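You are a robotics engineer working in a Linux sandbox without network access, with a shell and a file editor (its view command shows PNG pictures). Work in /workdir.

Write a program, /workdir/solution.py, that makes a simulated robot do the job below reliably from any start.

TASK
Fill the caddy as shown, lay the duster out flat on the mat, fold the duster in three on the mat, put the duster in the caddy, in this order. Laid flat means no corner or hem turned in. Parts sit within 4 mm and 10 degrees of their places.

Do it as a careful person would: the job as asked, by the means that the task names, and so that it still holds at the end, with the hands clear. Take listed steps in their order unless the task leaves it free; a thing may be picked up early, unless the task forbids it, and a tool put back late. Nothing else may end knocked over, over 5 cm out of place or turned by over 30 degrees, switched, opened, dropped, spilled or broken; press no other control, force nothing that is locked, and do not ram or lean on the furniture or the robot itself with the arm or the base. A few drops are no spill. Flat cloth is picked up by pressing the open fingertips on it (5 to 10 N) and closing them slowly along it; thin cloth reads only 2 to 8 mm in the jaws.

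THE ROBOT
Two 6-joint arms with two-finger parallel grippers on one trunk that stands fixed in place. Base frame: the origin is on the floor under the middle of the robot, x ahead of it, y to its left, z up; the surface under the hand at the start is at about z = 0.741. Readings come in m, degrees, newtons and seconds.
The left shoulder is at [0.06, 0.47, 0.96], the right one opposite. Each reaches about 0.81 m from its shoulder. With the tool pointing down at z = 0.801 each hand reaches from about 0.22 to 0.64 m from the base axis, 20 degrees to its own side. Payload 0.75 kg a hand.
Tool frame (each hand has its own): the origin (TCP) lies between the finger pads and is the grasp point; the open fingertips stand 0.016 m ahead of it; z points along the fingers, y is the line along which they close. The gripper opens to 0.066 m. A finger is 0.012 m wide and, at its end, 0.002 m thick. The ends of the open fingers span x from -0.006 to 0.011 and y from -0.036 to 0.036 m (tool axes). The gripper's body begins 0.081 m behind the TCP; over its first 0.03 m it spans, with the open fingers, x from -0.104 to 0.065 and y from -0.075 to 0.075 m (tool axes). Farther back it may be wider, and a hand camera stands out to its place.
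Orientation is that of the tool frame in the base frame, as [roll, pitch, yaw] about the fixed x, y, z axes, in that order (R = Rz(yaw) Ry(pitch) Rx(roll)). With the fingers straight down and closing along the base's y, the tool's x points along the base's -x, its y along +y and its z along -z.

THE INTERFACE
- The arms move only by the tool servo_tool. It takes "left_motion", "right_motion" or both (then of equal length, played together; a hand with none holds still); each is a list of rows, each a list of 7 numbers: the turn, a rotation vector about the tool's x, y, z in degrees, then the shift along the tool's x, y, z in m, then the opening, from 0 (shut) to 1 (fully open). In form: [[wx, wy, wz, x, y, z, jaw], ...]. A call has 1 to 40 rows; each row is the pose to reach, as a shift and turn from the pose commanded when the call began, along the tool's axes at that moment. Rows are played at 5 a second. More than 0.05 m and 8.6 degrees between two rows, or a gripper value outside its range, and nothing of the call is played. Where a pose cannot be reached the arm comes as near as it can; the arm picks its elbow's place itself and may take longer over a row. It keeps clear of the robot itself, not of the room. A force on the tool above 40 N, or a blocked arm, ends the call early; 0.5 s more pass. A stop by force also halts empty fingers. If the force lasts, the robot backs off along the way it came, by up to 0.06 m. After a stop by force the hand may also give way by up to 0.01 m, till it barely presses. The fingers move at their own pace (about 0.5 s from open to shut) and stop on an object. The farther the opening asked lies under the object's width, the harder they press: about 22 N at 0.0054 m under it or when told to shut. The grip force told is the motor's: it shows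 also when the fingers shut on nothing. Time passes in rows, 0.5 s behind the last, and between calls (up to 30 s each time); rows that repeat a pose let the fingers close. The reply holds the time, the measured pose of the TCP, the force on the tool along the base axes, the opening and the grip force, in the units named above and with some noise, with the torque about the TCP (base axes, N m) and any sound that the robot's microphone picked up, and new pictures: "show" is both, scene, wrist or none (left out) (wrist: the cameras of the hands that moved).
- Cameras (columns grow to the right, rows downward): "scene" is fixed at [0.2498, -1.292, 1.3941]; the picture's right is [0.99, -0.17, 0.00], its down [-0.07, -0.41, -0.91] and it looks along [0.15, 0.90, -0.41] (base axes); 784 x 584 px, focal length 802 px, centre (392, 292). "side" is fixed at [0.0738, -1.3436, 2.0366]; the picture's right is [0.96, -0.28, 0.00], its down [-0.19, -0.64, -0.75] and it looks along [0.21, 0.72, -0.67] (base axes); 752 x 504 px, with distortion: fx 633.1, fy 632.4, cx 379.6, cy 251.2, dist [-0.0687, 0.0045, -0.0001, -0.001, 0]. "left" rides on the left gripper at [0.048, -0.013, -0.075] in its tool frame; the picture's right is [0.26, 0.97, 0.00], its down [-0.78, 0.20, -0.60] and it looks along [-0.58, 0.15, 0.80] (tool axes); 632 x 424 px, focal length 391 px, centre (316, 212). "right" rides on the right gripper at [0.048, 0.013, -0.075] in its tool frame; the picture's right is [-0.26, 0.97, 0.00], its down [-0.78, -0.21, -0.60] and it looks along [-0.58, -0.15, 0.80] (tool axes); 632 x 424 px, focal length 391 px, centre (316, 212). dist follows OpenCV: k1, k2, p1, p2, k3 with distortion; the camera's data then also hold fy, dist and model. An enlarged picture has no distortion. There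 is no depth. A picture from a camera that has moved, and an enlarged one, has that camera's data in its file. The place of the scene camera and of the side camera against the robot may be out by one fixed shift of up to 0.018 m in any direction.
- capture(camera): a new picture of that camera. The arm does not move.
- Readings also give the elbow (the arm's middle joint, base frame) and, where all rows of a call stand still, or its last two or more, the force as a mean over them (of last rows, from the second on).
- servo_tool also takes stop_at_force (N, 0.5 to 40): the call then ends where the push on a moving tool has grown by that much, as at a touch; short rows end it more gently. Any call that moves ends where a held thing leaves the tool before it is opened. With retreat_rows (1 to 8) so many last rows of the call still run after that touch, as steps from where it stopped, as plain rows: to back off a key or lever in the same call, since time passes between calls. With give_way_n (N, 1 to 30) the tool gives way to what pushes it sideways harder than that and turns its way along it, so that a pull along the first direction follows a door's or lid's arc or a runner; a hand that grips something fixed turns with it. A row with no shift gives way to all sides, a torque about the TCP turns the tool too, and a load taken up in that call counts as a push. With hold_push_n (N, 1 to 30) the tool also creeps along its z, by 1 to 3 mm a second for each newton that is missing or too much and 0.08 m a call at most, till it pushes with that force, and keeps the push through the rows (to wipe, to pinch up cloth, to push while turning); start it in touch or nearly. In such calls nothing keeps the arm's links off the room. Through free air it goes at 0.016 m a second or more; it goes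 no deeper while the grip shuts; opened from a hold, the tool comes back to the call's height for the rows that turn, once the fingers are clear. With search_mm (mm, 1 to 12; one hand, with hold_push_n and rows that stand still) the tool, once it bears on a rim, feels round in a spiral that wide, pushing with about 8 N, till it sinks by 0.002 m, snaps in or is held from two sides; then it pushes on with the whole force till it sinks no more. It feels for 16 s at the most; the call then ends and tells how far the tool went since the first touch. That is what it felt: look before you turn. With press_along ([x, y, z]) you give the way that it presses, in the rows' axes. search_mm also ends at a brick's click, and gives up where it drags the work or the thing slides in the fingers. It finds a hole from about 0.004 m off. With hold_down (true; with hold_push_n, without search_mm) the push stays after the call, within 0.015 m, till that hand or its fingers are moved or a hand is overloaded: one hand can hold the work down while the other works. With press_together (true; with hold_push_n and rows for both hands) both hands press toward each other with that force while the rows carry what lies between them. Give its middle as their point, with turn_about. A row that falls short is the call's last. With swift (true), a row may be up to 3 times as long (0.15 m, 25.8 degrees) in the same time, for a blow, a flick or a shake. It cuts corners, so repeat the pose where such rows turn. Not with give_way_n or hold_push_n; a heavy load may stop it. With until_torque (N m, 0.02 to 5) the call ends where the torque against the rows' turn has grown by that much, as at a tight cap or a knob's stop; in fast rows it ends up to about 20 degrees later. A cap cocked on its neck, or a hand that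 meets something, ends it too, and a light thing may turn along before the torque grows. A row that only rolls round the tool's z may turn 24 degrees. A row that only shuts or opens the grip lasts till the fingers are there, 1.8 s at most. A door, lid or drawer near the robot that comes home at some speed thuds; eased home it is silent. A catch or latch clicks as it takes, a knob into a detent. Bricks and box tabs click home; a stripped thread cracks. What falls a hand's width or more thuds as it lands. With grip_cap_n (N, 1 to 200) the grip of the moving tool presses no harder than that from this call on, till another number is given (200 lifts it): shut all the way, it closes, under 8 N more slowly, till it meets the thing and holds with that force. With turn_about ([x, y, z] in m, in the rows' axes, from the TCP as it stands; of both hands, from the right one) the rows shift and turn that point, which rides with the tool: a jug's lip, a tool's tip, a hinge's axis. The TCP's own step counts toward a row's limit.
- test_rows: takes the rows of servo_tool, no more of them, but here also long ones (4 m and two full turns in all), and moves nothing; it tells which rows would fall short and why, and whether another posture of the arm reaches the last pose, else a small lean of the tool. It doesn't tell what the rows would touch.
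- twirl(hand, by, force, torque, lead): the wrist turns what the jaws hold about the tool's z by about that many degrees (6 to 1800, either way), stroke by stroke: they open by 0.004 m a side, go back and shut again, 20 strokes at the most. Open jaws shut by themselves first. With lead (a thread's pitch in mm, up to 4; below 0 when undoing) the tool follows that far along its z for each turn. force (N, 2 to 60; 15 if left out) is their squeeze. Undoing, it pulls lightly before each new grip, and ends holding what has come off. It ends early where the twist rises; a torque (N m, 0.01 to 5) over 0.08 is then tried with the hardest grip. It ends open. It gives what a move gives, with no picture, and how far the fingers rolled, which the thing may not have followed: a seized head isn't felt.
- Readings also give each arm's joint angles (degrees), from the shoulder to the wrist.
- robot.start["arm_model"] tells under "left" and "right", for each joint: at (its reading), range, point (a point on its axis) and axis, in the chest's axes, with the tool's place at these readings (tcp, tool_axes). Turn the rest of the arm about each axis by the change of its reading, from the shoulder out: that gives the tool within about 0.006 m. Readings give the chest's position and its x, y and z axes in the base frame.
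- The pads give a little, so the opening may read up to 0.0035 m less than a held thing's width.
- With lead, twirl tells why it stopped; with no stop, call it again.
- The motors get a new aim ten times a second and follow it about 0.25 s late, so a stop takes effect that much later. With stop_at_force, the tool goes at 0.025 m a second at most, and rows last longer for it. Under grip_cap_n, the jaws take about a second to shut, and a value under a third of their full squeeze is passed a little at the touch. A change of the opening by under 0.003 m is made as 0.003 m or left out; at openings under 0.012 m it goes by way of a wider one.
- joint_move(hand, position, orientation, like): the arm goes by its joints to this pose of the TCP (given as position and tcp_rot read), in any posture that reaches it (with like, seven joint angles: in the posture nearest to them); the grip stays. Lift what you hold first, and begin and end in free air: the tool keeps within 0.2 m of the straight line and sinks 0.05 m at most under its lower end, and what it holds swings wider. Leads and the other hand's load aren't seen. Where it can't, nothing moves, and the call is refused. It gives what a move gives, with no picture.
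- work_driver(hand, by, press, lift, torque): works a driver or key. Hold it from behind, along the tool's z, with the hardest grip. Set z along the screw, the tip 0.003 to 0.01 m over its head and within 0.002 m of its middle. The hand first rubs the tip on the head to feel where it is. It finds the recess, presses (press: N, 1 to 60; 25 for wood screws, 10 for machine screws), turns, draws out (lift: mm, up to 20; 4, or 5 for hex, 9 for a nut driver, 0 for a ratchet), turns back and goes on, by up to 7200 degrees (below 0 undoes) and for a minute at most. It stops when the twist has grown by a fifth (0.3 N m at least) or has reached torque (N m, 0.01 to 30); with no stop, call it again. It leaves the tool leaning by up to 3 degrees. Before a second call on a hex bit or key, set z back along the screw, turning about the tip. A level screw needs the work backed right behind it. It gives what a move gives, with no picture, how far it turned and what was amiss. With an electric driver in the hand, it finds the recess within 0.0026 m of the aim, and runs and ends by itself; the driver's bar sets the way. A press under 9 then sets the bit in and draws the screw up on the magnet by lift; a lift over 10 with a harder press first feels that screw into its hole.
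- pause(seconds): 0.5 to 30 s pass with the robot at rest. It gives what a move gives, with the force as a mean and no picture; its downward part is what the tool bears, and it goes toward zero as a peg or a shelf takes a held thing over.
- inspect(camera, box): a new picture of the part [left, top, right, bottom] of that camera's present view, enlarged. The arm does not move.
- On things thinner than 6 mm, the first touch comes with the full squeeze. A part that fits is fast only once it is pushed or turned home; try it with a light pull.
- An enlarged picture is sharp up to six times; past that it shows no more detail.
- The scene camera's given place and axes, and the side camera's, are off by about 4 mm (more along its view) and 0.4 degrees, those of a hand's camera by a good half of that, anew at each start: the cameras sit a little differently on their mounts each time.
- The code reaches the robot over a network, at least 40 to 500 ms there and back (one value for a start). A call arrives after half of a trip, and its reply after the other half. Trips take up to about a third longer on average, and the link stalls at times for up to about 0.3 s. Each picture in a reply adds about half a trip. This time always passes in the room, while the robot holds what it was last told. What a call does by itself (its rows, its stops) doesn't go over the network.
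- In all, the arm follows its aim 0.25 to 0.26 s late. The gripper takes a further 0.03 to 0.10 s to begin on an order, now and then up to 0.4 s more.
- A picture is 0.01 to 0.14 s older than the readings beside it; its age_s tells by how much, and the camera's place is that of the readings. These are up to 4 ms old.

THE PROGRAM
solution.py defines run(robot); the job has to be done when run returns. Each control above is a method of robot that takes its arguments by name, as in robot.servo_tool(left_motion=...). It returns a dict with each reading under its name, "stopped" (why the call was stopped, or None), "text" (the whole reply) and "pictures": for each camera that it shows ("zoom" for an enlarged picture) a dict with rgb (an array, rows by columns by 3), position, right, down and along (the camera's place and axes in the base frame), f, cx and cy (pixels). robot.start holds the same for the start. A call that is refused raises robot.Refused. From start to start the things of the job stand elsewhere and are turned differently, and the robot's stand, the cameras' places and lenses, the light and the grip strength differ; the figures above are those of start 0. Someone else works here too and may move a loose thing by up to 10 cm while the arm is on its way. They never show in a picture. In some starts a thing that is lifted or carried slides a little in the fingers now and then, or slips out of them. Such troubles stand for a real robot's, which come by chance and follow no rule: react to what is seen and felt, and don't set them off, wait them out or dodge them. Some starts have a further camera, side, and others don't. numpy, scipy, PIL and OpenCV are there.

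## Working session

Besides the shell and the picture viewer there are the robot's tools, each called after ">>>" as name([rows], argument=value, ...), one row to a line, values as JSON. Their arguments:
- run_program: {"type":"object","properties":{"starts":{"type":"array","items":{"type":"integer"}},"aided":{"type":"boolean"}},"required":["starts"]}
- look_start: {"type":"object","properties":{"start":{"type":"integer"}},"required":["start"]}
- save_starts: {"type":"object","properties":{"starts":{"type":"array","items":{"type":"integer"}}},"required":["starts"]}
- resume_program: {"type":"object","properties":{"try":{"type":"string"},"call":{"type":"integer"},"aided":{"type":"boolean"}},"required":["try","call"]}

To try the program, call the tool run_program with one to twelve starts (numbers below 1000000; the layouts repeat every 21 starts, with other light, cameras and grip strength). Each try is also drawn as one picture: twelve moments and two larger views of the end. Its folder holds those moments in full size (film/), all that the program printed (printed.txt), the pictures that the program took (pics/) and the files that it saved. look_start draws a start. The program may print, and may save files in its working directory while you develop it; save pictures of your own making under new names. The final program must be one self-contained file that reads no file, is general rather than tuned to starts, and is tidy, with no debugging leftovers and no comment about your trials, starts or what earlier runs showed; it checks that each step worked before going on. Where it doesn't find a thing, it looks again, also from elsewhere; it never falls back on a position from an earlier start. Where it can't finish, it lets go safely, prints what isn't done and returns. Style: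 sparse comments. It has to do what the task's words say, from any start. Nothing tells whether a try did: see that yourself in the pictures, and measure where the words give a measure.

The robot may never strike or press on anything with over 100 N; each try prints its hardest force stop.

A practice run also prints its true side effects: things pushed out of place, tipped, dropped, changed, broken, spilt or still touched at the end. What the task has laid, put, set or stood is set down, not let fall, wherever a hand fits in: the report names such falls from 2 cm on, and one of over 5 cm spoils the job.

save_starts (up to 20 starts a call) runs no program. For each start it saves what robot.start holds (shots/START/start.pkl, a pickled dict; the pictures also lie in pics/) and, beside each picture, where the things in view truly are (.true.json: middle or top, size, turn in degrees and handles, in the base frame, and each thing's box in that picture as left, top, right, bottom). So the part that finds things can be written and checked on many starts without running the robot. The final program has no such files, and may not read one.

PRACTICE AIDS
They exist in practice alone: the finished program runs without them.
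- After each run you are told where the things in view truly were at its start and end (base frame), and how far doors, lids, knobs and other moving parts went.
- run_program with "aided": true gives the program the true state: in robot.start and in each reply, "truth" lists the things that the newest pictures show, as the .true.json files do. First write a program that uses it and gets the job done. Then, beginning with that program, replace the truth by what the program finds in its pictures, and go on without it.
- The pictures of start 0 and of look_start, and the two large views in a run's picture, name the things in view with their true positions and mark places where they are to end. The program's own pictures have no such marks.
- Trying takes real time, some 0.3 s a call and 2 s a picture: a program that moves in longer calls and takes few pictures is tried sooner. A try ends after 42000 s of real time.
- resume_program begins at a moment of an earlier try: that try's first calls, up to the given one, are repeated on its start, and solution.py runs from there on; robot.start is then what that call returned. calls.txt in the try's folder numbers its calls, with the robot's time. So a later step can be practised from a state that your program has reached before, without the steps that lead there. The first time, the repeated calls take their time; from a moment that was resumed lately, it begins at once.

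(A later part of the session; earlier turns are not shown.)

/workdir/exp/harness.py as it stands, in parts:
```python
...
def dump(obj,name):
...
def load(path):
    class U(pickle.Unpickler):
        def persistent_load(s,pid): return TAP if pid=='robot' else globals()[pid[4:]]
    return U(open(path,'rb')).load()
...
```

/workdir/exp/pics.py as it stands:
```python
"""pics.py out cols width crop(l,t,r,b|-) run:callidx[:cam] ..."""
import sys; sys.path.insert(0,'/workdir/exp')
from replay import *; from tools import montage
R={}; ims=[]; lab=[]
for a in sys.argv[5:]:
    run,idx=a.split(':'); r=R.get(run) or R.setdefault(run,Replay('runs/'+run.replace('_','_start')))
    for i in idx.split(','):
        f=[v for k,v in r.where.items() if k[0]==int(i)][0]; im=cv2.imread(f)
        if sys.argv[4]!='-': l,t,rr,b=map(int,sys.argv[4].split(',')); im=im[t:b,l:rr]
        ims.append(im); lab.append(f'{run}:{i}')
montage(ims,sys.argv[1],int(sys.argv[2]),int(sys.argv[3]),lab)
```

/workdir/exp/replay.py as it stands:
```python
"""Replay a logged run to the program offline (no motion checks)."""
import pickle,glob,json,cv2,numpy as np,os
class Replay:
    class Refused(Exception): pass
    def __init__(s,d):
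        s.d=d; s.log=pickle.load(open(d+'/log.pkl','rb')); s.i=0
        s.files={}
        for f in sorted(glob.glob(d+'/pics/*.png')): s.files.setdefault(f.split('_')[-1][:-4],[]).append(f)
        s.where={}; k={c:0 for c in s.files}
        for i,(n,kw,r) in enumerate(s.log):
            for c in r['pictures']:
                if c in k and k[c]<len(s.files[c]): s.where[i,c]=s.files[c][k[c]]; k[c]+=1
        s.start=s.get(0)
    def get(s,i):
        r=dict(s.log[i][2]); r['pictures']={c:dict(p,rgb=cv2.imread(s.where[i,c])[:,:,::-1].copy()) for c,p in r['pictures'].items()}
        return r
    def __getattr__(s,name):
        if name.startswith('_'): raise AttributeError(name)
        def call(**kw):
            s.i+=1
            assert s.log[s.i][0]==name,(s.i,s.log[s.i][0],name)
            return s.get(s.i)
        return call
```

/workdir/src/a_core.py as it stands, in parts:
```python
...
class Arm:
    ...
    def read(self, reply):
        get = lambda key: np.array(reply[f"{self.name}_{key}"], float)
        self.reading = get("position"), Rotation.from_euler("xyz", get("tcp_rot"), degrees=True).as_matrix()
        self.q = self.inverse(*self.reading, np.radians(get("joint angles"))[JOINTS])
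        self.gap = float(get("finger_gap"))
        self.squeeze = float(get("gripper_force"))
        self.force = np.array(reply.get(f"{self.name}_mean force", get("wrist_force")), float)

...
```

>>> run_program(starts=[64,65,66,69,72,73,75,76,78,79,85,86], aided=true)

```text
start 64: the program ran to its end; ended at 161 s after 96 calls; force stops 0; side effects: none; picture: runs/018_start64/film.png
truly, at the start (base frame, m): caddy middle [0.428, -0.366, 0.755], turned -91.0 degrees; beeswax tin middle [0.372, 0.317, 0.757], turned -152.0 degrees; cork rubbing block middle [0.358, 0.399, 0.758], turned 89.0 degrees; pale filler stick middle [0.318, 0.439, 0.765], turned 110.0 degrees; dark filler stick middle [0.273, 0.319, 0.765], turned -7.0 degrees; small oil bottle middle [0.281, 0.382, 0.781], turned -141.0 degrees; duster middle [0.534, 0.378, 0.752], its own corners [[0.413, 0.481, 0.741], [0.462, 0.26, 0.746], [0.633, 0.311, 0.742], [0.626, 0.48, 0.742]], 51% lying open; mat top [0.44, 0.015, 0.743], turned -90.0 degrees; caddy top [0.428, -0.398, 0.746], turned -91.0 degrees; leaflet middle [0.769, 0.22, 0.873], turned -90.0 degrees
truly, at the end (base frame, m): caddy middle [0.428, -0.366, 0.755], turned -91.0 degrees; beeswax tin middle [0.372, 0.317, 0.757], turned -152.0 degrees; cork rubbing block middle [0.358, 0.399, 0.758], turned 89.0 degrees; pale filler stick middle [0.318, 0.439, 0.765], turned 110.0 degrees; dark filler stick middle [0.273, 0.319, 0.765], turned -7.0 degrees; small oil bottle middle [0.281, 0.382, 0.781], turned -141.0 degrees; duster middle [0.426, -0.404, 0.752], its own corners [[0.558, -0.391, 0.76], [0.334, -0.351, 0.77], [0.303, -0.427, 0.747], [0.483, -0.359, 0.747]], 37% lying open; mat top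 [0.44, 0.015, 0.743], turned -90.0 degrees; caddy top [0.428, -0.398, 0.746], turned -91.0 degrees; forked post middle [0.33, -0.561, 0.75], turned 0.0 degrees; model slat middle [0.498, -0.5, 0.745], turned 0.0 degrees; crest rail middle [0.498, -0.556, 0.747], turned 0.0 degrees; model leg middle [0.31, -0.667, 0.768], turned -93.0 degrees; cherry plank middle [0.498, -0.61, 0.752], turned 0.0 degrees

start 65: the program ran to its end; ended at 177 s after 98 calls; force stops 0; side effects: none; picture: runs/018_start65/film.png
truly, at the start (base frame, m): caddy middle [0.431, -0.354, 0.755], turned -91.0 degrees; beeswax tin middle [0.295, 0.369, 0.757], turned -100.0 degrees; cork rubbing block middle [0.305, 0.453, 0.758], turned -177.0 degrees; pale filler stick middle [0.378, 0.318, 0.765], turned 72.0 degrees; dark filler stick middle [0.311, 0.298, 0.765], turned 113.0 degrees; small oil bottle middle [0.364, 0.408, 0.781], turned 61.0 degrees; duster middle [0.534, 0.378, 0.752], its own corners [[0.413, 0.481, 0.741], [0.462, 0.26, 0.746], [0.633, 0.311, 0.742], [0.626, 0.48, 0.742]], 51% lying open; mat top [0.44, 0.015, 0.743], turned -90.0 degrees; caddy top [0.431, -0.386, 0.746], turned -91.0 degrees; leaflet middle [0.769, 0.22, 0.873], turned -90.0 degrees
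truly, at the end (base frame, m): caddy middle [0.431, -0.354, 0.755], turned -91.0 degrees; beeswax tin middle [0.295, 0.369, 0.757], turned -100.0 degrees; cork rubbing block middle [0.305, 0.453, 0.758], turned -177.0 degrees; pale filler stick middle [0.378, 0.318, 0.765], turned 72.0 degrees; dark filler stick middle [0.311, 0.298, 0.765], turned 113.0 degrees; small oil bottle middle [0.364, 0.408, 0.781], turned 61.0 degrees; duster middle [0.436, -0.372, 0.752], its own corners [[0.57, -0.33, 0.765], [0.3, -0.341, 0.764], [0.322, -0.407, 0.747], [0.535, -0.352, 0.747]], 37% lying open; mat top [0.44, 0.015, 0.743], turned -90.0 degrees; caddy top [0.431, -0.386, 0.746], turned -91.0 degrees; model slat middle [0.498, -0.5, 0.745], turned 0.0 degrees; forked post middle [0.33, -0.561, 0.75], turned 0.0 degrees; crest rail middle [0.498, -0.556, 0.747], turned 0.0 degrees; cherry plank middle [0.498, -0.61, 0.752], turned 0.0 degrees; model leg middle [0.31, -0.667, 0.768], turned -93.0 degrees; dark plank middle [0.498, -0.653, 0.752], turned 0.0 degrees; cherry plank middle [0.498, -0.696, 0.752], turned 0.0 degrees

start 66: the program ran to its end; ended at 180 s after 98 calls; force stops 0; side effects: none; picture: runs/018_start66/film.png
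truly, at the start (base frame, m): caddy middle [0.425, -0.35, 0.755], turned -87.0 degrees; beeswax tin middle [0.327, 0.356, 0.757], turned -75.0 degrees; cork rubbing block middle [0.395, 0.435, 0.758], turned 137.0 degrees; pale filler stick middle [0.427, 0.336, 0.765], turned 91.0 degrees; dark filler stick middle [0.429, 0.278, 0.765], turned -4.0 degrees; small oil bottle middle [0.274, 0.291, 0.781], turned 145.0 degrees; duster middle [0.534, 0.378, 0.752], its own corners [[0.413, 0.481, 0.741], [0.462, 0.26, 0.746], [0.633, 0.311, 0.742], [0.626, 0.48, 0.742]], 51% lying open; mat top [0.44, 0.015, 0.743], turned -90.0 degrees; caddy top [0.427, -0.382, 0.746], turned -87.0 degrees; leaflet middle [0.769, 0.22, 0.873], turned -90.0 degrees
truly, at the end (base frame, m): caddy middle [0.425, -0.35, 0.755], turned -87.0 degrees; beeswax tin middle [0.327, 0.356, 0.757], turned -75.0 degrees; cork rubbing block middle [0.395, 0.435, 0.758], turned 137.0 degrees; pale filler stick middle [0.426, 0.335, 0.765], turned 87.0 degrees; dark filler stick middle [0.429, 0.278, 0.765], turned -4.0 degrees; small oil bottle middle [0.274, 0.291, 0.781], turned 145.0 degrees; duster middle [0.441, -0.394, 0.755], its own corners [[0.56, -0.336, 0.753], [0.297, -0.345, 0.75], [0.412, -0.319, 0.755], [0.528, -0.378, 0.747]], 35% lying open; mat top [0.44, 0.015, 0.743], turned -90.0 degrees; caddy top [0.427, -0.382, 0.746], turned -87.0 degrees; forked post middle [0.33, -0.561, 0.75], turned 0.0 degrees; model slat middle [0.498, -0.5, 0.745], turned 0.0 degrees; crest rail middle [0.498, -0.556, 0.747], turned 0.0 degrees; model leg middle [0.31, -0.667, 0.768], turned -93.0 degrees; cherry plank middle [0.498, -0.61, 0.752], turned 0.0 degrees; dark plank middle [0.498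, -0.653, 0.752], turned 0.0 degrees; model leg middle [0.318, -0.733, 0.768], turned -88.0 degrees

start 69: the program ran to its end; ended at 174 s after 94 calls; force stops 0; side effects: none; picture: runs/018_start69/film.png
truly, at the start (base frame, m): caddy middle [0.456, -0.354, 0.755], turned -86.0 degrees; beeswax tin middle [0.359, 0.306, 0.757], turned 98.0 degrees; cork rubbing block middle [0.376, 0.382, 0.758], turned -84.0 degrees; pale filler stick middle [0.285, 0.343, 0.765], turned -25.0 degrees; dark filler stick middle [0.299, 0.466, 0.765], turned -80.0 degrees; small oil bottle middle [0.31, 0.399, 0.781], turned 162.0 degrees; duster middle [0.534, 0.378, 0.752], its own corners [[0.413, 0.481, 0.741], [0.462, 0.261, 0.746], [0.633, 0.311, 0.742], [0.626, 0.48, 0.742]], 51% lying open; mat top [0.44, 0.015, 0.743], turned -90.0 degrees; caddy top [0.459, -0.386, 0.746], turned -86.0 degrees
truly, at the end (base frame, m): caddy middle [0.456, -0.354, 0.755], turned -86.0 degrees; beeswax tin middle [0.359, 0.306, 0.757], turned 98.0 degrees; cork rubbing block middle [0.376, 0.382, 0.758], turned -84.0 degrees; pale filler stick middle [0.285, 0.343, 0.765], turned -25.0 degrees; dark filler stick middle [0.299, 0.466, 0.765], turned -80.0 degrees; small oil bottle middle [0.31, 0.399, 0.781], turned 162.0 degrees; duster middle [0.489, -0.377, 0.758], its own corners [[0.602, -0.312, 0.752], [0.342, -0.35, 0.749], [0.443, -0.3, 0.783], [0.537, -0.326, 0.747]], 35% lying open; mat top [0.44, 0.015, 0.743], turned -90.0 degrees; caddy top [0.459, -0.386, 0.746], turned -86.0 degrees; forked post middle [0.33, -0.561, 0.75], turned 0.0 degrees; model slat middle [0.498, -0.5, 0.745], turned 0.0 degrees; crest rail middle [0.498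, -0.556, 0.747], turned 0.0 degrees; model leg middle [0.31, -0.667, 0.768], turned -93.0 degrees; cherry plank middle [0.498, -0.61, 0.752], turned 0.0 degrees; dark plank middle [0.498, -0.653, 0.752], turned 0.0 degrees; model leg middle [0.318, -0.733, 0.768], turned -88.0 degrees

start 72: the program ran to its end; ended at 198 s after 102 calls; force stops 0; side effects: none; picture: runs/018_start72/film.png
truly, at the start (base frame, m): caddy middle [0.469, -0.357, 0.755], turned -96.0 degrees; beeswax tin middle [0.363, 0.351, 0.757], turned -88.0 degrees; cork rubbing block middle [0.299, 0.421, 0.758], turned -39.0 degrees; pale filler stick middle [0.403, 0.404, 0.765], turned -164.0 degrees; dark filler stick middle [0.421, 0.344, 0.765], turned 126.0 degrees; small oil bottle middle [0.269, 0.334, 0.781], turned -171.0 degrees; duster middle [0.534, 0.378, 0.752], its own corners [[0.413, 0.481, 0.741], [0.462, 0.261, 0.746], [0.633, 0.311, 0.742], [0.626, 0.48, 0.742]], 51% lying open; mat top [0.44, 0.015, 0.743], turned -90.0 degrees; caddy top [0.465, -0.389, 0.746], turned -96.0 degrees
truly, at the end (base frame, m): caddy middle [0.469, -0.357, 0.755], turned -96.0 degrees; beeswax tin middle [0.363, 0.351, 0.757], turned -88.0 degrees; cork rubbing block middle [0.299, 0.421, 0.758], turned -39.0 degrees; pale filler stick middle [0.403, 0.404, 0.765], turned -164.0 degrees; dark filler stick middle [0.421, 0.344, 0.765], turned 126.0 degrees; small oil bottle middle [0.269, 0.334, 0.781], turned -171.0 degrees; duster middle [0.497, -0.395, 0.758], its own corners [[0.604, -0.367, 0.758], [0.357, -0.332, 0.753], [0.482, -0.437, 0.749], [0.489, -0.406, 0.746]], 34% lying open; mat top [0.44, 0.015, 0.743], turned -90.0 degrees; caddy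 top [0.465, -0.389, 0.746], turned -96.0 degrees; model slat middle [0.498, -0.5, 0.745], turned 0.0 degrees; forked post middle [0.33, -0.561, 0.75], turned 0.0 degrees; crest rail middle [0.498, -0.556, 0.747], turned 0.0 degrees; cherry plank middle [0.498, -0.61, 0.752], turned 0.0 degrees; model leg middle [0.31, -0.667, 0.768], turned -93.0 degrees

start 73: the program ran to its end; ended at 187 s after 95 calls; force stops 0; side effects: none; picture: runs/018_start73/film.png
truly, at the start (base frame, m): caddy middle [0.49, -0.416, 0.755], turned -93.0 degrees; beeswax tin middle [0.357, 0.339, 0.757], turned -39.0 degrees; cork rubbing block middle [0.437, 0.409, 0.758], turned -91.0 degrees; pale filler stick middle [0.471, 0.301, 0.765], turned 141.0 degrees; dark filler stick middle [0.31, 0.408, 0.765], turned 54.0 degrees; small oil bottle middle [0.364, 0.251, 0.781], turned -138.0 degrees; duster middle [0.584, 0.328, 0.752], its own corners [[0.463, 0.431, 0.741], [0.512, 0.21, 0.746], [0.683, 0.261, 0.742], [0.676, 0.43, 0.742]], 51% lying open; mat top [0.49, -0.035, 0.743], turned -90.0 degrees; caddy top [0.489, -0.447, 0.746], turned -93.0 degrees; leaflet middle [0.819, 0.17, 0.873], turned -90.0 degrees
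truly, at the end (base frame, m): caddy middle [0.49, -0.416, 0.755], turned -93.0 degrees; beeswax tin middle [0.357, 0.339, 0.757], turned -39.0 degrees; cork rubbing block middle [0.437, 0.409, 0.758], turned -91.0 degrees; pale filler stick middle [0.47, 0.3, 0.765], turned 139.0 degrees; dark filler stick middle [0.31, 0.408, 0.765], turned 54.0 degrees; small oil bottle middle [0.364, 0.251, 0.781], turned -138.0 degrees; duster middle [0.498, -0.447, 0.754], its own corners [[0.636, -0.424, 0.749], [0.383, -0.397, 0.774], [0.368, -0.462, 0.747], [0.597, -0.472, 0.748]], 33% lying open; mat top [0.49, -0.035, 0.743], turned -90.0 degrees; caddy top [0.489, -0.447, 0.746], turned -93.0 degrees; forked post middle [0.38, -0.611, 0.75], turned 0.0 degrees; model slat middle [0.548, -0.55, 0.745], turned 0.0 degrees; crest rail middle [0.548, -0.606, 0.747], turned 0.0 degrees; cherry plank middle [0.548, -0.66, 0.752], turned 0.0 degrees; model leg middle [0.36, -0.717, 0.768], turned -93.0 degrees; dark plank middle [0.548, -0.703, 0.752], turned 0.0 degrees; model leg middle [0.368, -0.783, 0.768], turned -88.0 degrees

start 75: the program ran to its end; ended at 212 s after 144 calls; force stops 1, the hardest at 42 N; side effects: none; picture: runs/018_start75/film.png
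truly, at the start (base frame, m): caddy middle [0.506, -0.425, 0.755], turned -90.0 degrees; beeswax tin middle [0.355, 0.363, 0.757], turned 80.0 degrees; cork rubbing block middle [0.468, 0.261, 0.758], turned 168.0 degrees; pale filler stick middle [0.414, 0.259, 0.765], turned 51.0 degrees; dark filler stick middle [0.309, 0.265, 0.765], turned -168.0 degrees; small oil bottle middle [0.43, 0.333, 0.781], turned 8.0 degrees; duster middle [0.584, 0.328, 0.752], its own corners [[0.463, 0.431, 0.741], [0.512, 0.21, 0.746], [0.683, 0.261, 0.742], [0.676, 0.43, 0.742]], 51% lying open; mat top [0.49, -0.035, 0.743], turned -90.0 degrees; caddy top [0.506, -0.457, 0.746], turned -90.0 degrees; leaflet middle [0.819, 0.17, 0.873], turned -90.0 degrees
truly, at the end (base frame, m): caddy middle [0.506, -0.425, 0.755], turned -90.0 degrees; beeswax tin middle [0.355, 0.363, 0.757], turned 80.0 degrees; cork rubbing block middle [0.473, 0.248, 0.752], turned 105.0 degrees; pale filler stick middle [0.414, 0.259, 0.765], turned 51.0 degrees; dark filler stick middle [0.309, 0.265, 0.765], turned -168.0 degrees; small oil bottle middle [0.43, 0.333, 0.781], turned 8.0 degrees; duster middle [0.505, -0.446, 0.752], its own corners [[0.629, -0.408, 0.758], [0.387, -0.409, 0.776], [0.379, -0.484, 0.747], [0.612, -0.464, 0.746]], 35% lying open; mat top [0.49, -0.035, 0.743], turned -90.0 degrees; caddy top [0.506, -0.457, 0.746], turned -90.0 degrees; forked post middle [0.38, -0.611, 0.75], turned 0.0 degrees; model slat middle [0.548, -0.55, 0.745], turned 0.0 degrees; crest rail middle [0.548, -0.606, 0.747], turned 0.0 degrees; cherry plank middle [0.548, -0.66, 0.752], turned 0.0 degrees; model leg middle [0.36, -0.717, 0.768], turned -93.0 degrees; dark plank middle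 [0.548, -0.703, 0.752], turned 0.0 degrees

start 76: the program ran to its end; ended at 169 s after 99 calls; force stops 0; side effects: none; picture: runs/018_start76/film.png
truly, at the start (base frame, m): caddy middle [0.518, -0.469, 0.755], turned -88.0 degrees; beeswax tin middle [0.356, 0.32, 0.757], turned 1.0 degrees; cork rubbing block middle [0.456, 0.283, 0.758], turned -113.0 degrees; pale filler stick middle [0.45, 0.235, 0.765], turned -1.0 degrees; dark filler stick middle [0.341, 0.212, 0.765], turned 40.0 degrees; small oil bottle middle [0.404, 0.217, 0.781], turned -17.0 degrees; duster middle [0.584, 0.278, 0.752], its own corners [[0.463, 0.381, 0.741], [0.512, 0.16, 0.746], [0.683, 0.211, 0.742], [0.676, 0.38, 0.742]], 51% lying open; mat top [0.49, -0.085, 0.743], turned -90.0 degrees; caddy top [0.52, -0.501, 0.746], turned -88.0 degrees
truly, at the end (base frame, m): caddy middle [0.518, -0.469, 0.755], turned -88.0 degrees; beeswax tin middle [0.356, 0.32, 0.757], turned 1.0 degrees; cork rubbing block middle [0.456, 0.283, 0.758], turned -114.0 degrees; pale filler stick middle [0.45, 0.235, 0.765], turned -1.0 degrees; dark filler stick middle [0.341, 0.212, 0.765], turned 40.0 degrees; small oil bottle middle [0.404, 0.217, 0.781], turned -17.0 degrees; duster middle [0.534, -0.499, 0.752], its own corners [[0.647, -0.44, 0.759], [0.411, -0.46, 0.764], [0.409, -0.534, 0.747], [0.617, -0.544, 0.747]], 32% lying open; mat top [0.49, -0.085, 0.743], turned -90.0 degrees; caddy top [0.52, -0.501, 0.746], turned -88.0 degrees; model slat middle [0.548, -0.6, 0.745], turned 0.0 degrees; forked post middle [0.38, -0.661, 0.75], turned 0.0 degrees; crest rail middle [0.548, -0.656, 0.747], turned 0.0 degrees; cherry plank middle [0.548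, -0.71, 0.752], turned 0.0 degrees; model leg middle [0.36, -0.767, 0.768], turned -93.0 degrees; dark plank middle [0.548, -0.753, 0.752], turned 0.0 degrees; cherry plank middle [0.548, -0.796, 0.752], turned 0.0 degrees

start 78: the program ran to its end; ended at 166 s after 104 calls; force stops 0; side effects: none; picture: runs/018_start78/film.png
truly, at the start (base frame, m): caddy middle [0.523, -0.412, 0.755], turned -88.0 degrees; beeswax tin middle [0.315, 0.243, 0.757], turned 66.0 degrees; cork rubbing block middle [0.401, 0.4, 0.758], turned 92.0 degrees; pale filler stick middle [0.412, 0.272, 0.765], turned 22.0 degrees; dark filler stick middle [0.291, 0.318, 0.765], turned -12.0 degrees; small oil bottle middle [0.352, 0.32, 0.781], turned -61.0 degrees; duster middle [0.584, 0.328, 0.752], its own corners [[0.463, 0.431, 0.741], [0.512, 0.21, 0.746], [0.683, 0.261, 0.742], [0.676, 0.43, 0.742]], 51% lying open; mat top [0.49, -0.035, 0.743], turned -90.0 degrees; caddy top [0.524, -0.444, 0.746], turned -88.0 degrees
truly, at the end (base frame, m): caddy middle [0.523, -0.412, 0.755], turned -88.0 degrees; beeswax tin middle [0.315, 0.243, 0.757], turned 66.0 degrees; cork rubbing block middle [0.401, 0.4, 0.758], turned 92.0 degrees; pale filler stick middle [0.412, 0.272, 0.765], turned 22.0 degrees; dark filler stick middle [0.291, 0.318, 0.765], turned -12.0 degrees; small oil bottle middle [0.352, 0.32, 0.781], turned -61.0 degrees; duster middle [0.527, -0.432, 0.751], its own corners [[0.657, -0.39, 0.754], [0.389, -0.403, 0.765], [0.402, -0.449, 0.747], [0.61, -0.378, 0.747]], 41% lying open; mat top [0.49, -0.035, 0.743], turned -90.0 degrees; caddy top [0.524, -0.444, 0.746], turned -88.0 degrees; model slat middle [0.548,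 -0.55, 0.745], turned 0.0 degrees; forked post middle [0.38, -0.611, 0.75], turned 0.0 degrees; crest rail middle [0.548, -0.606, 0.747], turned 0.0 degrees; cherry plank middle [0.548, -0.66, 0.752], turned 0.0 degrees; model leg middle [0.36, -0.717, 0.768], turned -93.0 degrees; dark plank middle [0.548, -0.703, 0.752], turned 0.0 degrees; cherry plank middle [0.548, -0.746, 0.752], turned 0.0 degrees

start 79: the program ran to its end; ended at 160 s after 95 calls; force stops 0; side effects: none; picture: runs/018_start79/film.png
truly, at the start (base frame, m): caddy middle [0.535, -0.302, 0.755], turned -85.0 degrees; beeswax tin middle [0.497, 0.37, 0.757], turned 126.0 degrees; cork rubbing block middle [0.456, 0.465, 0.758], turned -60.0 degrees; pale filler stick middle [0.392, 0.466, 0.765], turned 135.0 degrees; dark filler stick middle [0.411, 0.355, 0.765], turned -60.0 degrees; small oil bottle middle [0.369, 0.41, 0.781], turned -8.0 degrees; duster middle [0.634, 0.428, 0.752], its own corners [[0.513, 0.531, 0.741], [0.562, 0.31, 0.746], [0.733, 0.361, 0.742], [0.726, 0.53, 0.742]], 51% lying open; mat top [0.54, 0.065, 0.743], turned -90.0 degrees; caddy top [0.538, -0.334, 0.746], turned -85.0 degrees
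truly, at the end (base frame, m): caddy middle [0.535, -0.302, 0.755], turned -85.0 degrees; beeswax tin middle [0.497, 0.37, 0.757], turned 126.0 degrees; cork rubbing block middle [0.455, 0.465, 0.758], turned -61.0 degrees; pale filler stick middle [0.392, 0.466, 0.765], turned 135.0 degrees; dark filler stick middle [0.411, 0.355, 0.765], turned -60.0 degrees; small oil bottle middle [0.369, 0.41, 0.781], turned -8.0 degrees; duster middle [0.566, -0.326, 0.763], its own corners [[0.638, -0.263, 0.756], [0.425, -0.296, 0.759], [0.631, -0.27, 0.752], [0.519, -0.311, 0.751]], 27% lying open; mat top [0.54, 0.065, 0.743], turned -90.0 degrees; caddy top [0.538, -0.334, 0.746], turned -85.0 degrees; forked post middle [0.43, -0.511, 0.75], turned 0.0 degrees; model slat middle [0.598, -0.45, 0.745], turned 0.0 degrees; crest rail middle [0.598, -0.506, 0.747], turned 0.0 degrees; model leg middle [0.41, -0.617, 0.768], turned -93.0 degrees; cherry plank middle [0.598, -0.56, 0.752], turned 0.0 degrees; dark plank middle [0.598, -0.603, 0.752], turned 0.0 degrees; model leg middle [0.418, -0.683, 0.768], turned -88.0 degrees

start 85: the program ran to its end; ended at 188 s after 96 calls; force stops 0; side effects: none; picture: runs/018_start85/film.png
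truly, at the start (base frame, m): caddy middle [0.428, -0.366, 0.755], turned -91.0 degrees; beeswax tin middle [0.372, 0.317, 0.757], turned -152.0 degrees; cork rubbing block middle [0.358, 0.399, 0.758], turned 89.0 degrees; pale filler stick middle [0.318, 0.439, 0.765], turned 110.0 degrees; dark filler stick middle [0.273, 0.319, 0.765], turned -7.0 degrees; small oil bottle middle [0.281, 0.382, 0.781], turned -141.0 degrees; duster middle [0.534, 0.378, 0.752], its own corners [[0.413, 0.481, 0.741], [0.462, 0.26, 0.746], [0.633, 0.311, 0.742], [0.626, 0.48, 0.742]], 51% lying open; mat top [0.44, 0.015, 0.743], turned -90.0 degrees; caddy top [0.428, -0.398, 0.746], turned -91.0 degrees; leaflet middle [0.769, 0.22, 0.873], turned -90.0 degrees
truly, at the end (base frame, m): caddy middle [0.428, -0.366, 0.755], turned -91.0 degrees; beeswax tin middle [0.372, 0.317, 0.757], turned -152.0 degrees; cork rubbing block middle [0.358, 0.399, 0.758], turned 89.0 degrees; pale filler stick middle [0.318, 0.439, 0.765], turned 110.0 degrees; dark filler stick middle [0.273, 0.319, 0.765], turned -7.0 degrees; small oil bottle middle [0.281, 0.382, 0.781], turned -141.0 degrees; duster middle [0.424, -0.379, 0.759], its own corners [[0.561, -0.375, 0.776], [0.309, -0.35, 0.775], [0.324, -0.447, 0.747], [0.531, -0.355, 0.747]], 32% lying open; mat top [0.44, 0.015, 0.743], turned -90.0 degrees; caddy top [0.428, -0.398, 0.746], turned -91.0 degrees; forked post middle [0.33, -0.561, 0.75], turned 0.0 degrees; model slat middle [0.498, -0.5, 0.745], turned 0.0 degrees; crest rail middle [0.498, -0.556, 0.747], turned 0.0 degrees; model leg middle [0.31, -0.667, 0.768], turned -93.0 degrees; cherry plank middle [0.498, -0.61, 0.752], turned 0.0 degrees; dark plank middle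 [0.498, -0.653, 0.752], turned 0.0 degrees; model leg middle [0.318, -0.733, 0.768], turned -88.0 degrees

start 86: the program ran to its end; ended at 172 s after 98 calls; force stops 0; side effects: none; picture: runs/018_start86/film.png
truly, at the start (base frame, m): caddy middle [0.432, -0.354, 0.755], turned -91.0 degrees; beeswax tin middle [0.294, 0.369, 0.757], turned -100.0 degrees; cork rubbing block middle [0.305, 0.453, 0.758], turned -177.0 degrees; pale filler stick middle [0.378, 0.319, 0.765], turned 72.0 degrees; dark filler stick middle [0.311, 0.298, 0.765], turned 113.0 degrees; small oil bottle middle [0.363, 0.408, 0.781], turned 61.0 degrees; duster middle [0.534, 0.378, 0.752], its own corners [[0.413, 0.481, 0.741], [0.462, 0.261, 0.746], [0.633, 0.311, 0.742], [0.626, 0.48, 0.742]], 51% lying open; mat top [0.44, 0.015, 0.743], turned -90.0 degrees; caddy top [0.431, -0.386, 0.746], turned -91.0 degrees
truly, at the end (base frame, m): caddy middle [0.432, -0.354, 0.755], turned -91.0 degrees; beeswax tin middle [0.294, 0.369, 0.757], turned -100.0 degrees; cork rubbing block middle [0.305, 0.453, 0.758], turned -177.0 degrees; pale filler stick middle [0.378, 0.319, 0.765], turned 72.0 degrees; dark filler stick middle [0.311, 0.298, 0.765], turned 113.0 degrees; small oil bottle middle [0.363, 0.408, 0.781], turned 61.0 degrees; duster middle [0.434, -0.388, 0.751], its own corners [[0.583, -0.377, 0.751], [0.327, -0.336, 0.763], [0.301, -0.414, 0.747], [0.554, -0.439, 0.747]], 35% lying open; mat top [0.44, 0.015, 0.743], turned -90.0 degrees; caddy top [0.431, -0.386, 0.746], turned -91.0 degrees; forked post middle [0.33, -0.561, 0.75], turned 0.0 degrees; model slat middle [0.498, -0.5, 0.745], turned 0.0 degrees; crest rail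 middle [0.498, -0.556, 0.747], turned 0.0 degrees; cherry plank middle [0.498, -0.61, 0.752], turned 0.0 degrees; model leg middle [0.31, -0.667, 0.768], turned -93.0 degrees
```

```bash
cd /workdir && cat > exp/t_stow.py <<'E'
import glob,re,numpy as np,ast,sys,os
np.set_printoptions(linewidth=200,suppress=True)
C=lambda l:np.array(ast.literal_eval(re.search(r'\[\[.*\]\]',l)[0]))*1e3
def st(c): return 'rot%+.1f farx%.0f fary%+.0f neary%+.0f nearx%.0f'%(np.degrees(np.arctan2(-(c[3,0]-c[2,0]),c[3,1]-c[2,1])),c[2:,0].mean(),c[2:,1].mean(),c[:2,1].mean(),c[:2,0].mean())
P=[]
for d in sorted(glob.glob(f'runs/{sys.argv[1]}_start*')):
    L=open(d+'/notes.txt').read().split('\n'); out=[re.search(r"\{.*\}",''.join(l for l in L if 'gauge' in l))[0].replace("'",'').replace(' ','')]; idx={}
    for i,l in enumerate(L):
        if 'checkpoint flat' in l: out.append('flat '+L[i-1].split()[-2]+' '+st(C(L[i-1]))[:8])
        if 'checkpoint folded' in l: out.append('folded '+st(C(L[i-1]))+' c2y%.0f'%C(L[i-1])[2,1])
        if '] end [' in l: out.append('end'+l.split('end')[1])
        if 'hung duster' in l: c=C(l); out.append('hung z %s'%c[:,2].astype(int))
        if 'MISHAP' in l or 'SHORT' in l or 'CRASH' in l: out.append(l[:90])
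        for t in('before','pressed','shut','raised','hung','above','down','end'):
            if f'] {t} duster' in l: idx[t]=l[1:].split()[0]
    g=[l.split('pinch')[1] for l in L if ' pinch ' in l][-1]
    print(d[5:].replace('_start','_'),' | '.join(out),g); P.append((d[5:].replace('_start','_'),idx))
import json; json.dump(P,open('/tmp/idx.json','w'))
E
python3 exp/t_stow.py 018; python3 - <<'E'
import json,os
P=json.load(open('/tmp/idx.json'))
os.system('python3 exp/pics.py /tmp/m.png 4 400 - '+' '.join(f"{r}:{i['end']}" for r,i in P))
os.system('python3 exp/pics.py /tmp/m2.png 5 320 - '+' '.join(f"{r}:{i['before']},{i['pressed']},{i['shut']},{i['raised']},{i['hung']}" for r,i in P[:6]))
E
```

```text
018_64 {shift:0,scoop:(-0.005,0.045,5,12,1)} | flat 1.0 rot+0.4  | folded rot-0.8 farx534 fary-3 neary+6 nearx448 c2y-143 | end [0.4916 -0.1472] -0.7 | hung z [ 869 1099 1123  848]  [(0.0035, 4.0)]
018_65 {shift:0,scoop:(-0.005,0.06,4,14,0)} | flat 1.0 rot-0.6  | folded rot+1.0 farx530 fary+2 neary+0 nearx454 c2y-138 | end [0.4948 -0.144 ] 0.9 | hung z [ 866 1124 1112  835]  [(0.0069, 3.1)]
018_66 {shift:0,scoop:(-0.005,0.035,6,12,1)} | flat 1.0 rot+0.4  | folded rot+1.9 farx534 fary+10 neary+5 nearx454 c2y-128 | end [0.4988 -0.138 ] 1.5 | hung z [ 857 1115  986  812]  [(0.0021, 23.4)]
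018_69 {shift:0.012,scoop:(0.004,0.045,4,12,0)} | flat 0.99 rot+0.6  | folded rot-0.2 farx524 fary+6 neary+16 nearx445 c2y-134 | end [0.4959 -0.1301] -0.8 | hung z [ 855 1120  990  811]  [(0.002, 30.1)]
018_72 {shift:0.012,scoop:(0.004,0.04,4,12,1)} | flat 0.99 rot+0.2  | folded rot-0.4 farx540 fary-2 neary+16 nearx452 c2y-140 | end [0.4981 -0.1432] 1.8 | hung z [ 838 1105  932  768]  [(0.0015, 33.5)]
018_73 {shift:0.012,scoop:(-0.004,0.045,5,12,1)} | flat 1.0 rot-2.7  | folded rot-1.0 farx538 fary-0 neary+14 nearx456 c2y-139 | end [0.5025 -0.1432] 0.6 | hung z [ 855 1126 1114  867]  [(0.0026, 27.7)]
018_75 {shift:0,scoop:(-0.005,0.045,5,12,1)} | [34 t=45] MISHAP the duster's corner is not where it was | [39 t=53] MISHAP the duster's corner is not where it was | [53 t=71] MISHAP the duster's corner is not where it was | flat 1.0 rot-5.2  | folded rot-0.2 farx534 fary-8 neary-4 nearx451 c2y-148 | end [0.4929 -0.1439] 2.6 | hung z [ 852 1117 1104  828]  [(0.0023, 21.3)]
018_76 {shift:0,scoop:(-0.005,0.06,4,14,0)} | flat 1.0 rot-0.4  | folded rot-1.2 farx535 fary-12 neary-0 nearx450 c2y-153 | end [0.4977 -0.1466] 0.8 | hung z [ 861 1111 1109  861]  [(0.0062, 12.2)]
018_78 {shift:0,scoop:(-0.005,0.035,6,12,1)} | flat 1.0 rot-0.0  | folded rot+1.4 farx544 fary+10 neary+12 nearx457 c2y-130 | end [0.5 -0.142] 2.5 | hung z [ 847 1120 1030  811]  [(0.0021, 10.4)]
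018_79 {shift:0.012,scoop:(0.004,0.045,4,12,0)} | flat 1.0 rot-0.2  | folded rot+2.0 farx538 fary+6 neary+16 nearx456 c2y-135 | end [0.506 -0.1348] 0.5 | hung z [ 843 1102  913  764]  [(0.0017, 21.5)]
018_85 {shift:0.012,scoop:(0.004,0.04,4,12,1)} | flat 1.0 rot-1.2  | folded rot-1.2 farx537 fary-1 neary+14 nearx455 c2y-139 | end [0.4998 -0.1432] 0.9 | hung z [ 852 1123 1061  840]  [(0.002, 25.8)]
018_86 {shift:0.012,scoop:(-0.004,0.045,5,12,1)} | flat 1.0 rot-1.2  | folded rot-1.2 farx534 fary-4 neary+16 nearx448 c2y-143 | end [0.4948 -0.1431] 1.4 | hung z [ 849 1114 1119  872]  [(0.003, 7.0)]
```

View /tmp/m.png

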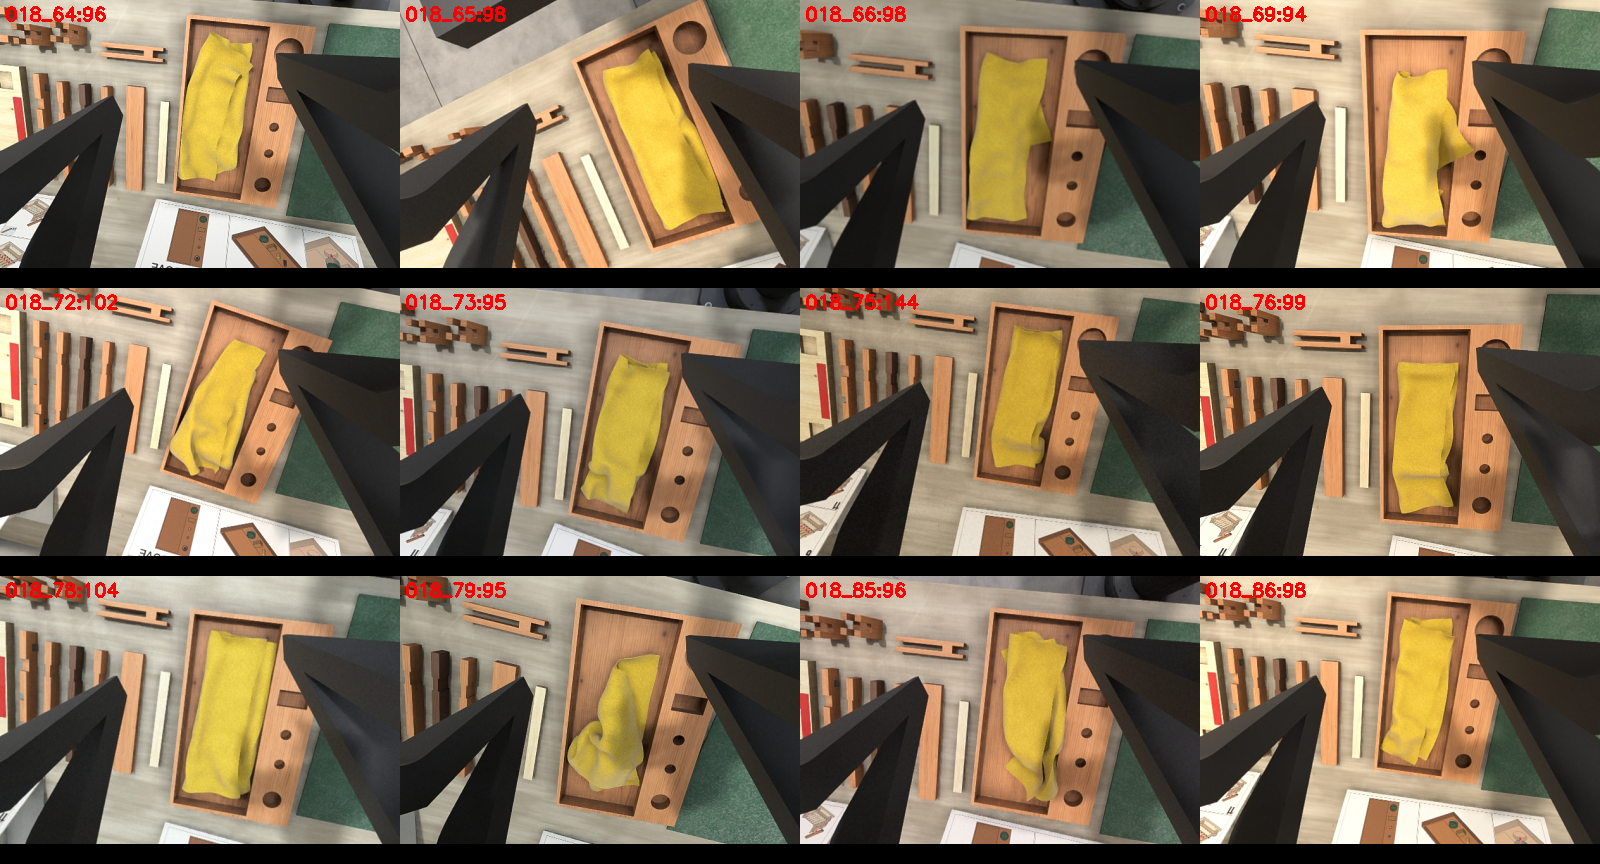

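View /tmp/m2.png

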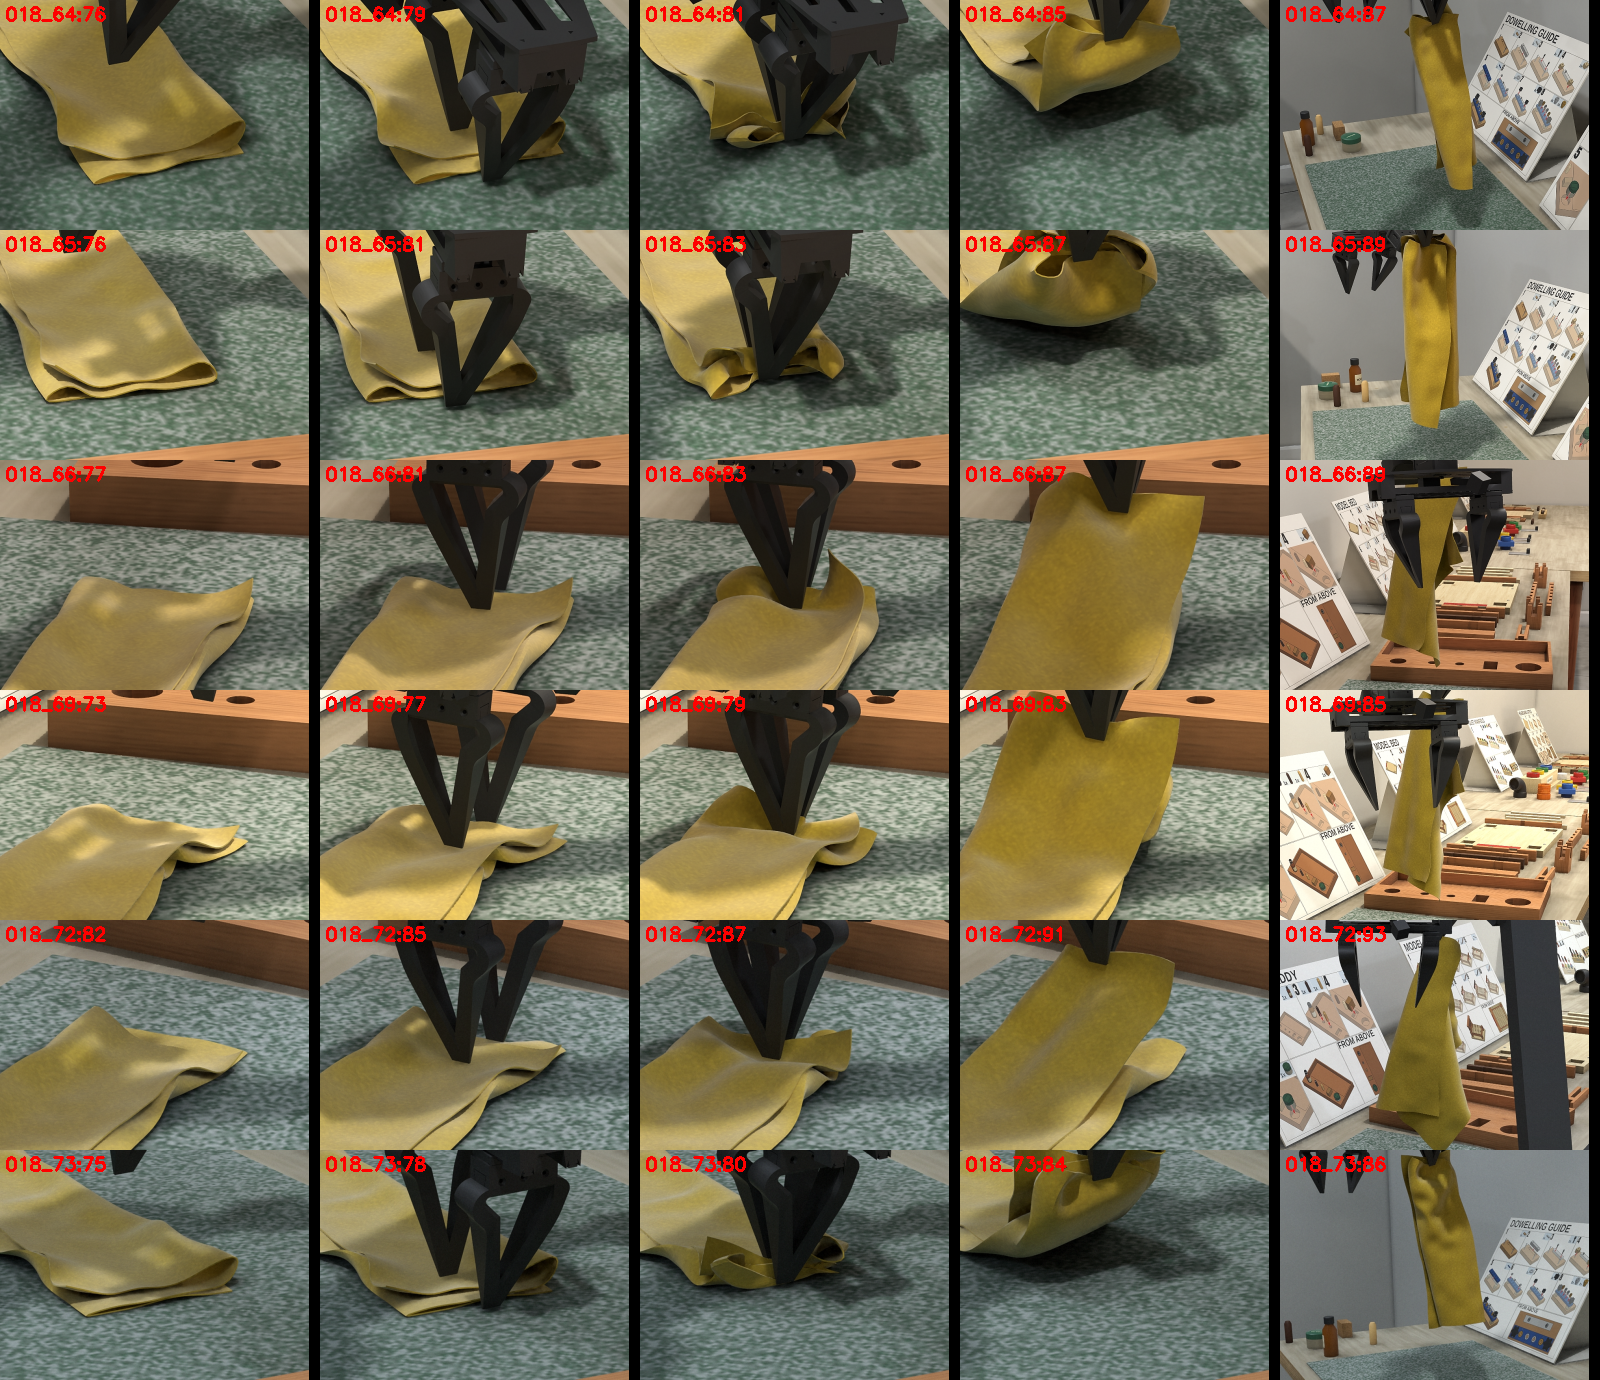

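```bash
cd /workdir && python3 - <<'E'
import pickle,json
for r,idx in json.load(open('/tmp/idx.json')):
    if r[-2:] in('64','65','86','73'):
        log=pickle.load(open('runs/'+r.replace('_','_start')+'/log.pkl','rb'))
        print(r,[(len(l[1]['right_motion']),round(l[2]['right_finger_gap']*1e3,1),l[2]['right_gripper_force']) for l in log[int(idx['pressed']):] if 'right_motion' in l[1]])
E
sed -n 8,42p runs/018_start75/notes.txt | cut -c1-190; python3 exp/pics.py /tmp/m.png 3 500 - 018_75:$(grep -m3 "corner is not" runs/018_start75/notes.txt | sed 's/^\[\([0-9]*\).*/\1/' | paste -sd,) $(python3 -c "
import json
for r,i in json.load(open('/tmp/idx.json')):
    if r[-2:] in('64','73','76'): print(f\"{r}:{i['above']},{i['down']}\")")
```

```text
018_64 [(9, 4.9, 9.3), (3, 3.5, 4.0), (2, 3.5, 4.6), (14, 3.5, 5.1), (30, 3.5, 3.4), (27, 3.5, 3.4), (2, 2.6, 33.1), (6, 36.2, 0.0), (3, 36.2, 0.1), (19, 66.1, 0.1)]
018_65 [(6, 8.7, 7.6), (3, 6.9, 3.1), (2, 6.9, 3.0), (14, 6.9, 2.8), (30, 3.0, 23.7), (26, 3.0, 24.2), (2, 3.3, 23.7), (6, 35.7, 0.1), (3, 35.7, 0.0), (15, 63.6, 0.1)]
018_73 [(9, 2.6, 27.7), (3, 2.6, 27.7), (2, 2.6, 28.1), (14, 2.6, 27.4), (33, 2.6, 27.6), (27, 2.6, 27.3), (2, 2.6, 27.5), (6, 35.6, 0.2), (3, 35.6, 0.0), (19, 65.5, 0.0)]
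018_86 [(9, 3.2, 7.5), (3, 3.0, 7.0), (2, 3.0, 7.2), (14, 3.0, 7.4), (29, 3.0, 7.6), (27, 3.0, 7.3), (2, 3.0, 7.2), (6, 35.7, 0.1), (3, 35.7, 0.1), (19, 65.7, 0.1)]
[18 t=18] gauge [-0.0072 0.0076] {'shift': 0, 'scoop': (-0.005, 0.045, 5, 12, 1)}
[18 t=18] view right 3.0
[20 t=28] caddy 0.81 [0.5036 -0.4166 0.77 0.8 ] [0.5041 -0.4159 0.77 1. ]
[20 t=28] view left -0.2
[22 t=31] see 0.49 1.0 [0.2412 0.2254] [([0.433, 0.265]), ([0.5 , 0.22]), ([0.665, 0.269]), ([0.678, 0.326]), ([0.658, 0.435]), ([0.448, 0.434])]
[22 t=31]  duster [[0.463, 0.431, 0.741], [0.512, 0.21, 0.746], [0.683, 0.261, 0.742], [0.676, 0.43, 0.742]] 0.51 0.786
[24 t=34] corner [0.4326 0.2647] 15 [(([0.007, -0.018]), 44)]
[26 t=37] STOPPED stopped in row 1 (left hand): the force on the tool passed its limit at 42 N (the readings are from after the stop); the commanded pose is now the mea
[31 t=43] pinch [(0.0, 16.5)]
[34 t=45] corner [0.4392 0.2464] 29 []
[34 t=45] MISHAP the duster's corner is not where it was
[35 t=46] view left -0.2
[37 t=49] see 0.49 1.0 [0.2386 0.2253] [([0.5 , 0.22]), ([0.665, 0.269]), ([0.677, 0.324]), ([0.658, 0.435]), ([0.448, 0.434]), ([0.437, 0.283])]
[37 t=49]  duster [[0.463, 0.431, 0.741], [0.512, 0.21, 0.746], [0.683, 0.261, 0.742], [0.676, 0.43, 0.742]] 0.51 0.786
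[39 t=53] corner [0.4368 0.2829] -14 []
[39 t=53] MISHAP the duster's corner is not where it was
[40 t=54] view left -0.2
[42 t=58] see 0.491 1.0 [0.2403 0.2254] [([0.501, 0.22 ]), ([0.665, 0.268]), ([0.679, 0.326]), ([0.658, 0.435]), ([0.448, 0.433]), ([0.436, 0.279])]
[42 t=58]  duster [[0.463, 0.431, 0.741], [0.512, 0.21, 0.746], [0.683, 0.261, 0.742], [0.676, 0.43, 0.742]] 0.51 0.786
[44 t=62] corner [0.4362 0.2786] -1 [(([0.001, -0.028]), 41), (([0.004, 0.012]), -53)]
[50 t=69] pinch [(0.0, 16.5)]
[53 t=71] corner [0.4372 0.2509] 20 []
[53 t=71] MISHAP the duster's corner is not where it was
[54 t=72] view left -0.2
[56 t=75] see 0.479 1.0 [0.2254 0.2173] [([0.47 , 0.363]), ([0.46 , 0.288]), ([0.494, 0.229]), ([0.665, 0.269]), ([0.678, 0.326]), ([0.658, 0.435]), ([0.448, 0.435])]
[56 t=75]  duster [[0.463, 0.431, 0.741], [0.504, 0.22, 0.747], [0.683, 0.261, 0.742], [0.676, 0.43, 0.742]] 0.5 0.786
[58 t=79] corner [0.4937 0.2293] 53 [(([0.001, -0. ]), 55)]
[64 t=86] pinch [(0.0, 16.5)]
[67 t=88] corner [0.4951 0.229 ] 54 [(([0.002, 0.002]), 54)]
[73 t=95] pinch [(0.0016, 17.8)]
[74 t=98] carried [(0.0016, ([-12., 17., 5.]))]
[77 t=102] view left -12.4
[77 t=102] view right -16.9
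[80 t=105] see 0.734 1.0 [0.2741 0.2611] [([0.414, -0.098]), ([0.624, 0.198]), ([0.393, 0.167])]
[80 t=105]  duster [[0.401, 0.161, 0.747], [0.414, -0.107, 0.764], [0.622, 0.011, 0.744], [0.634, 0.19, 0.745]] 0.74 0.78
```

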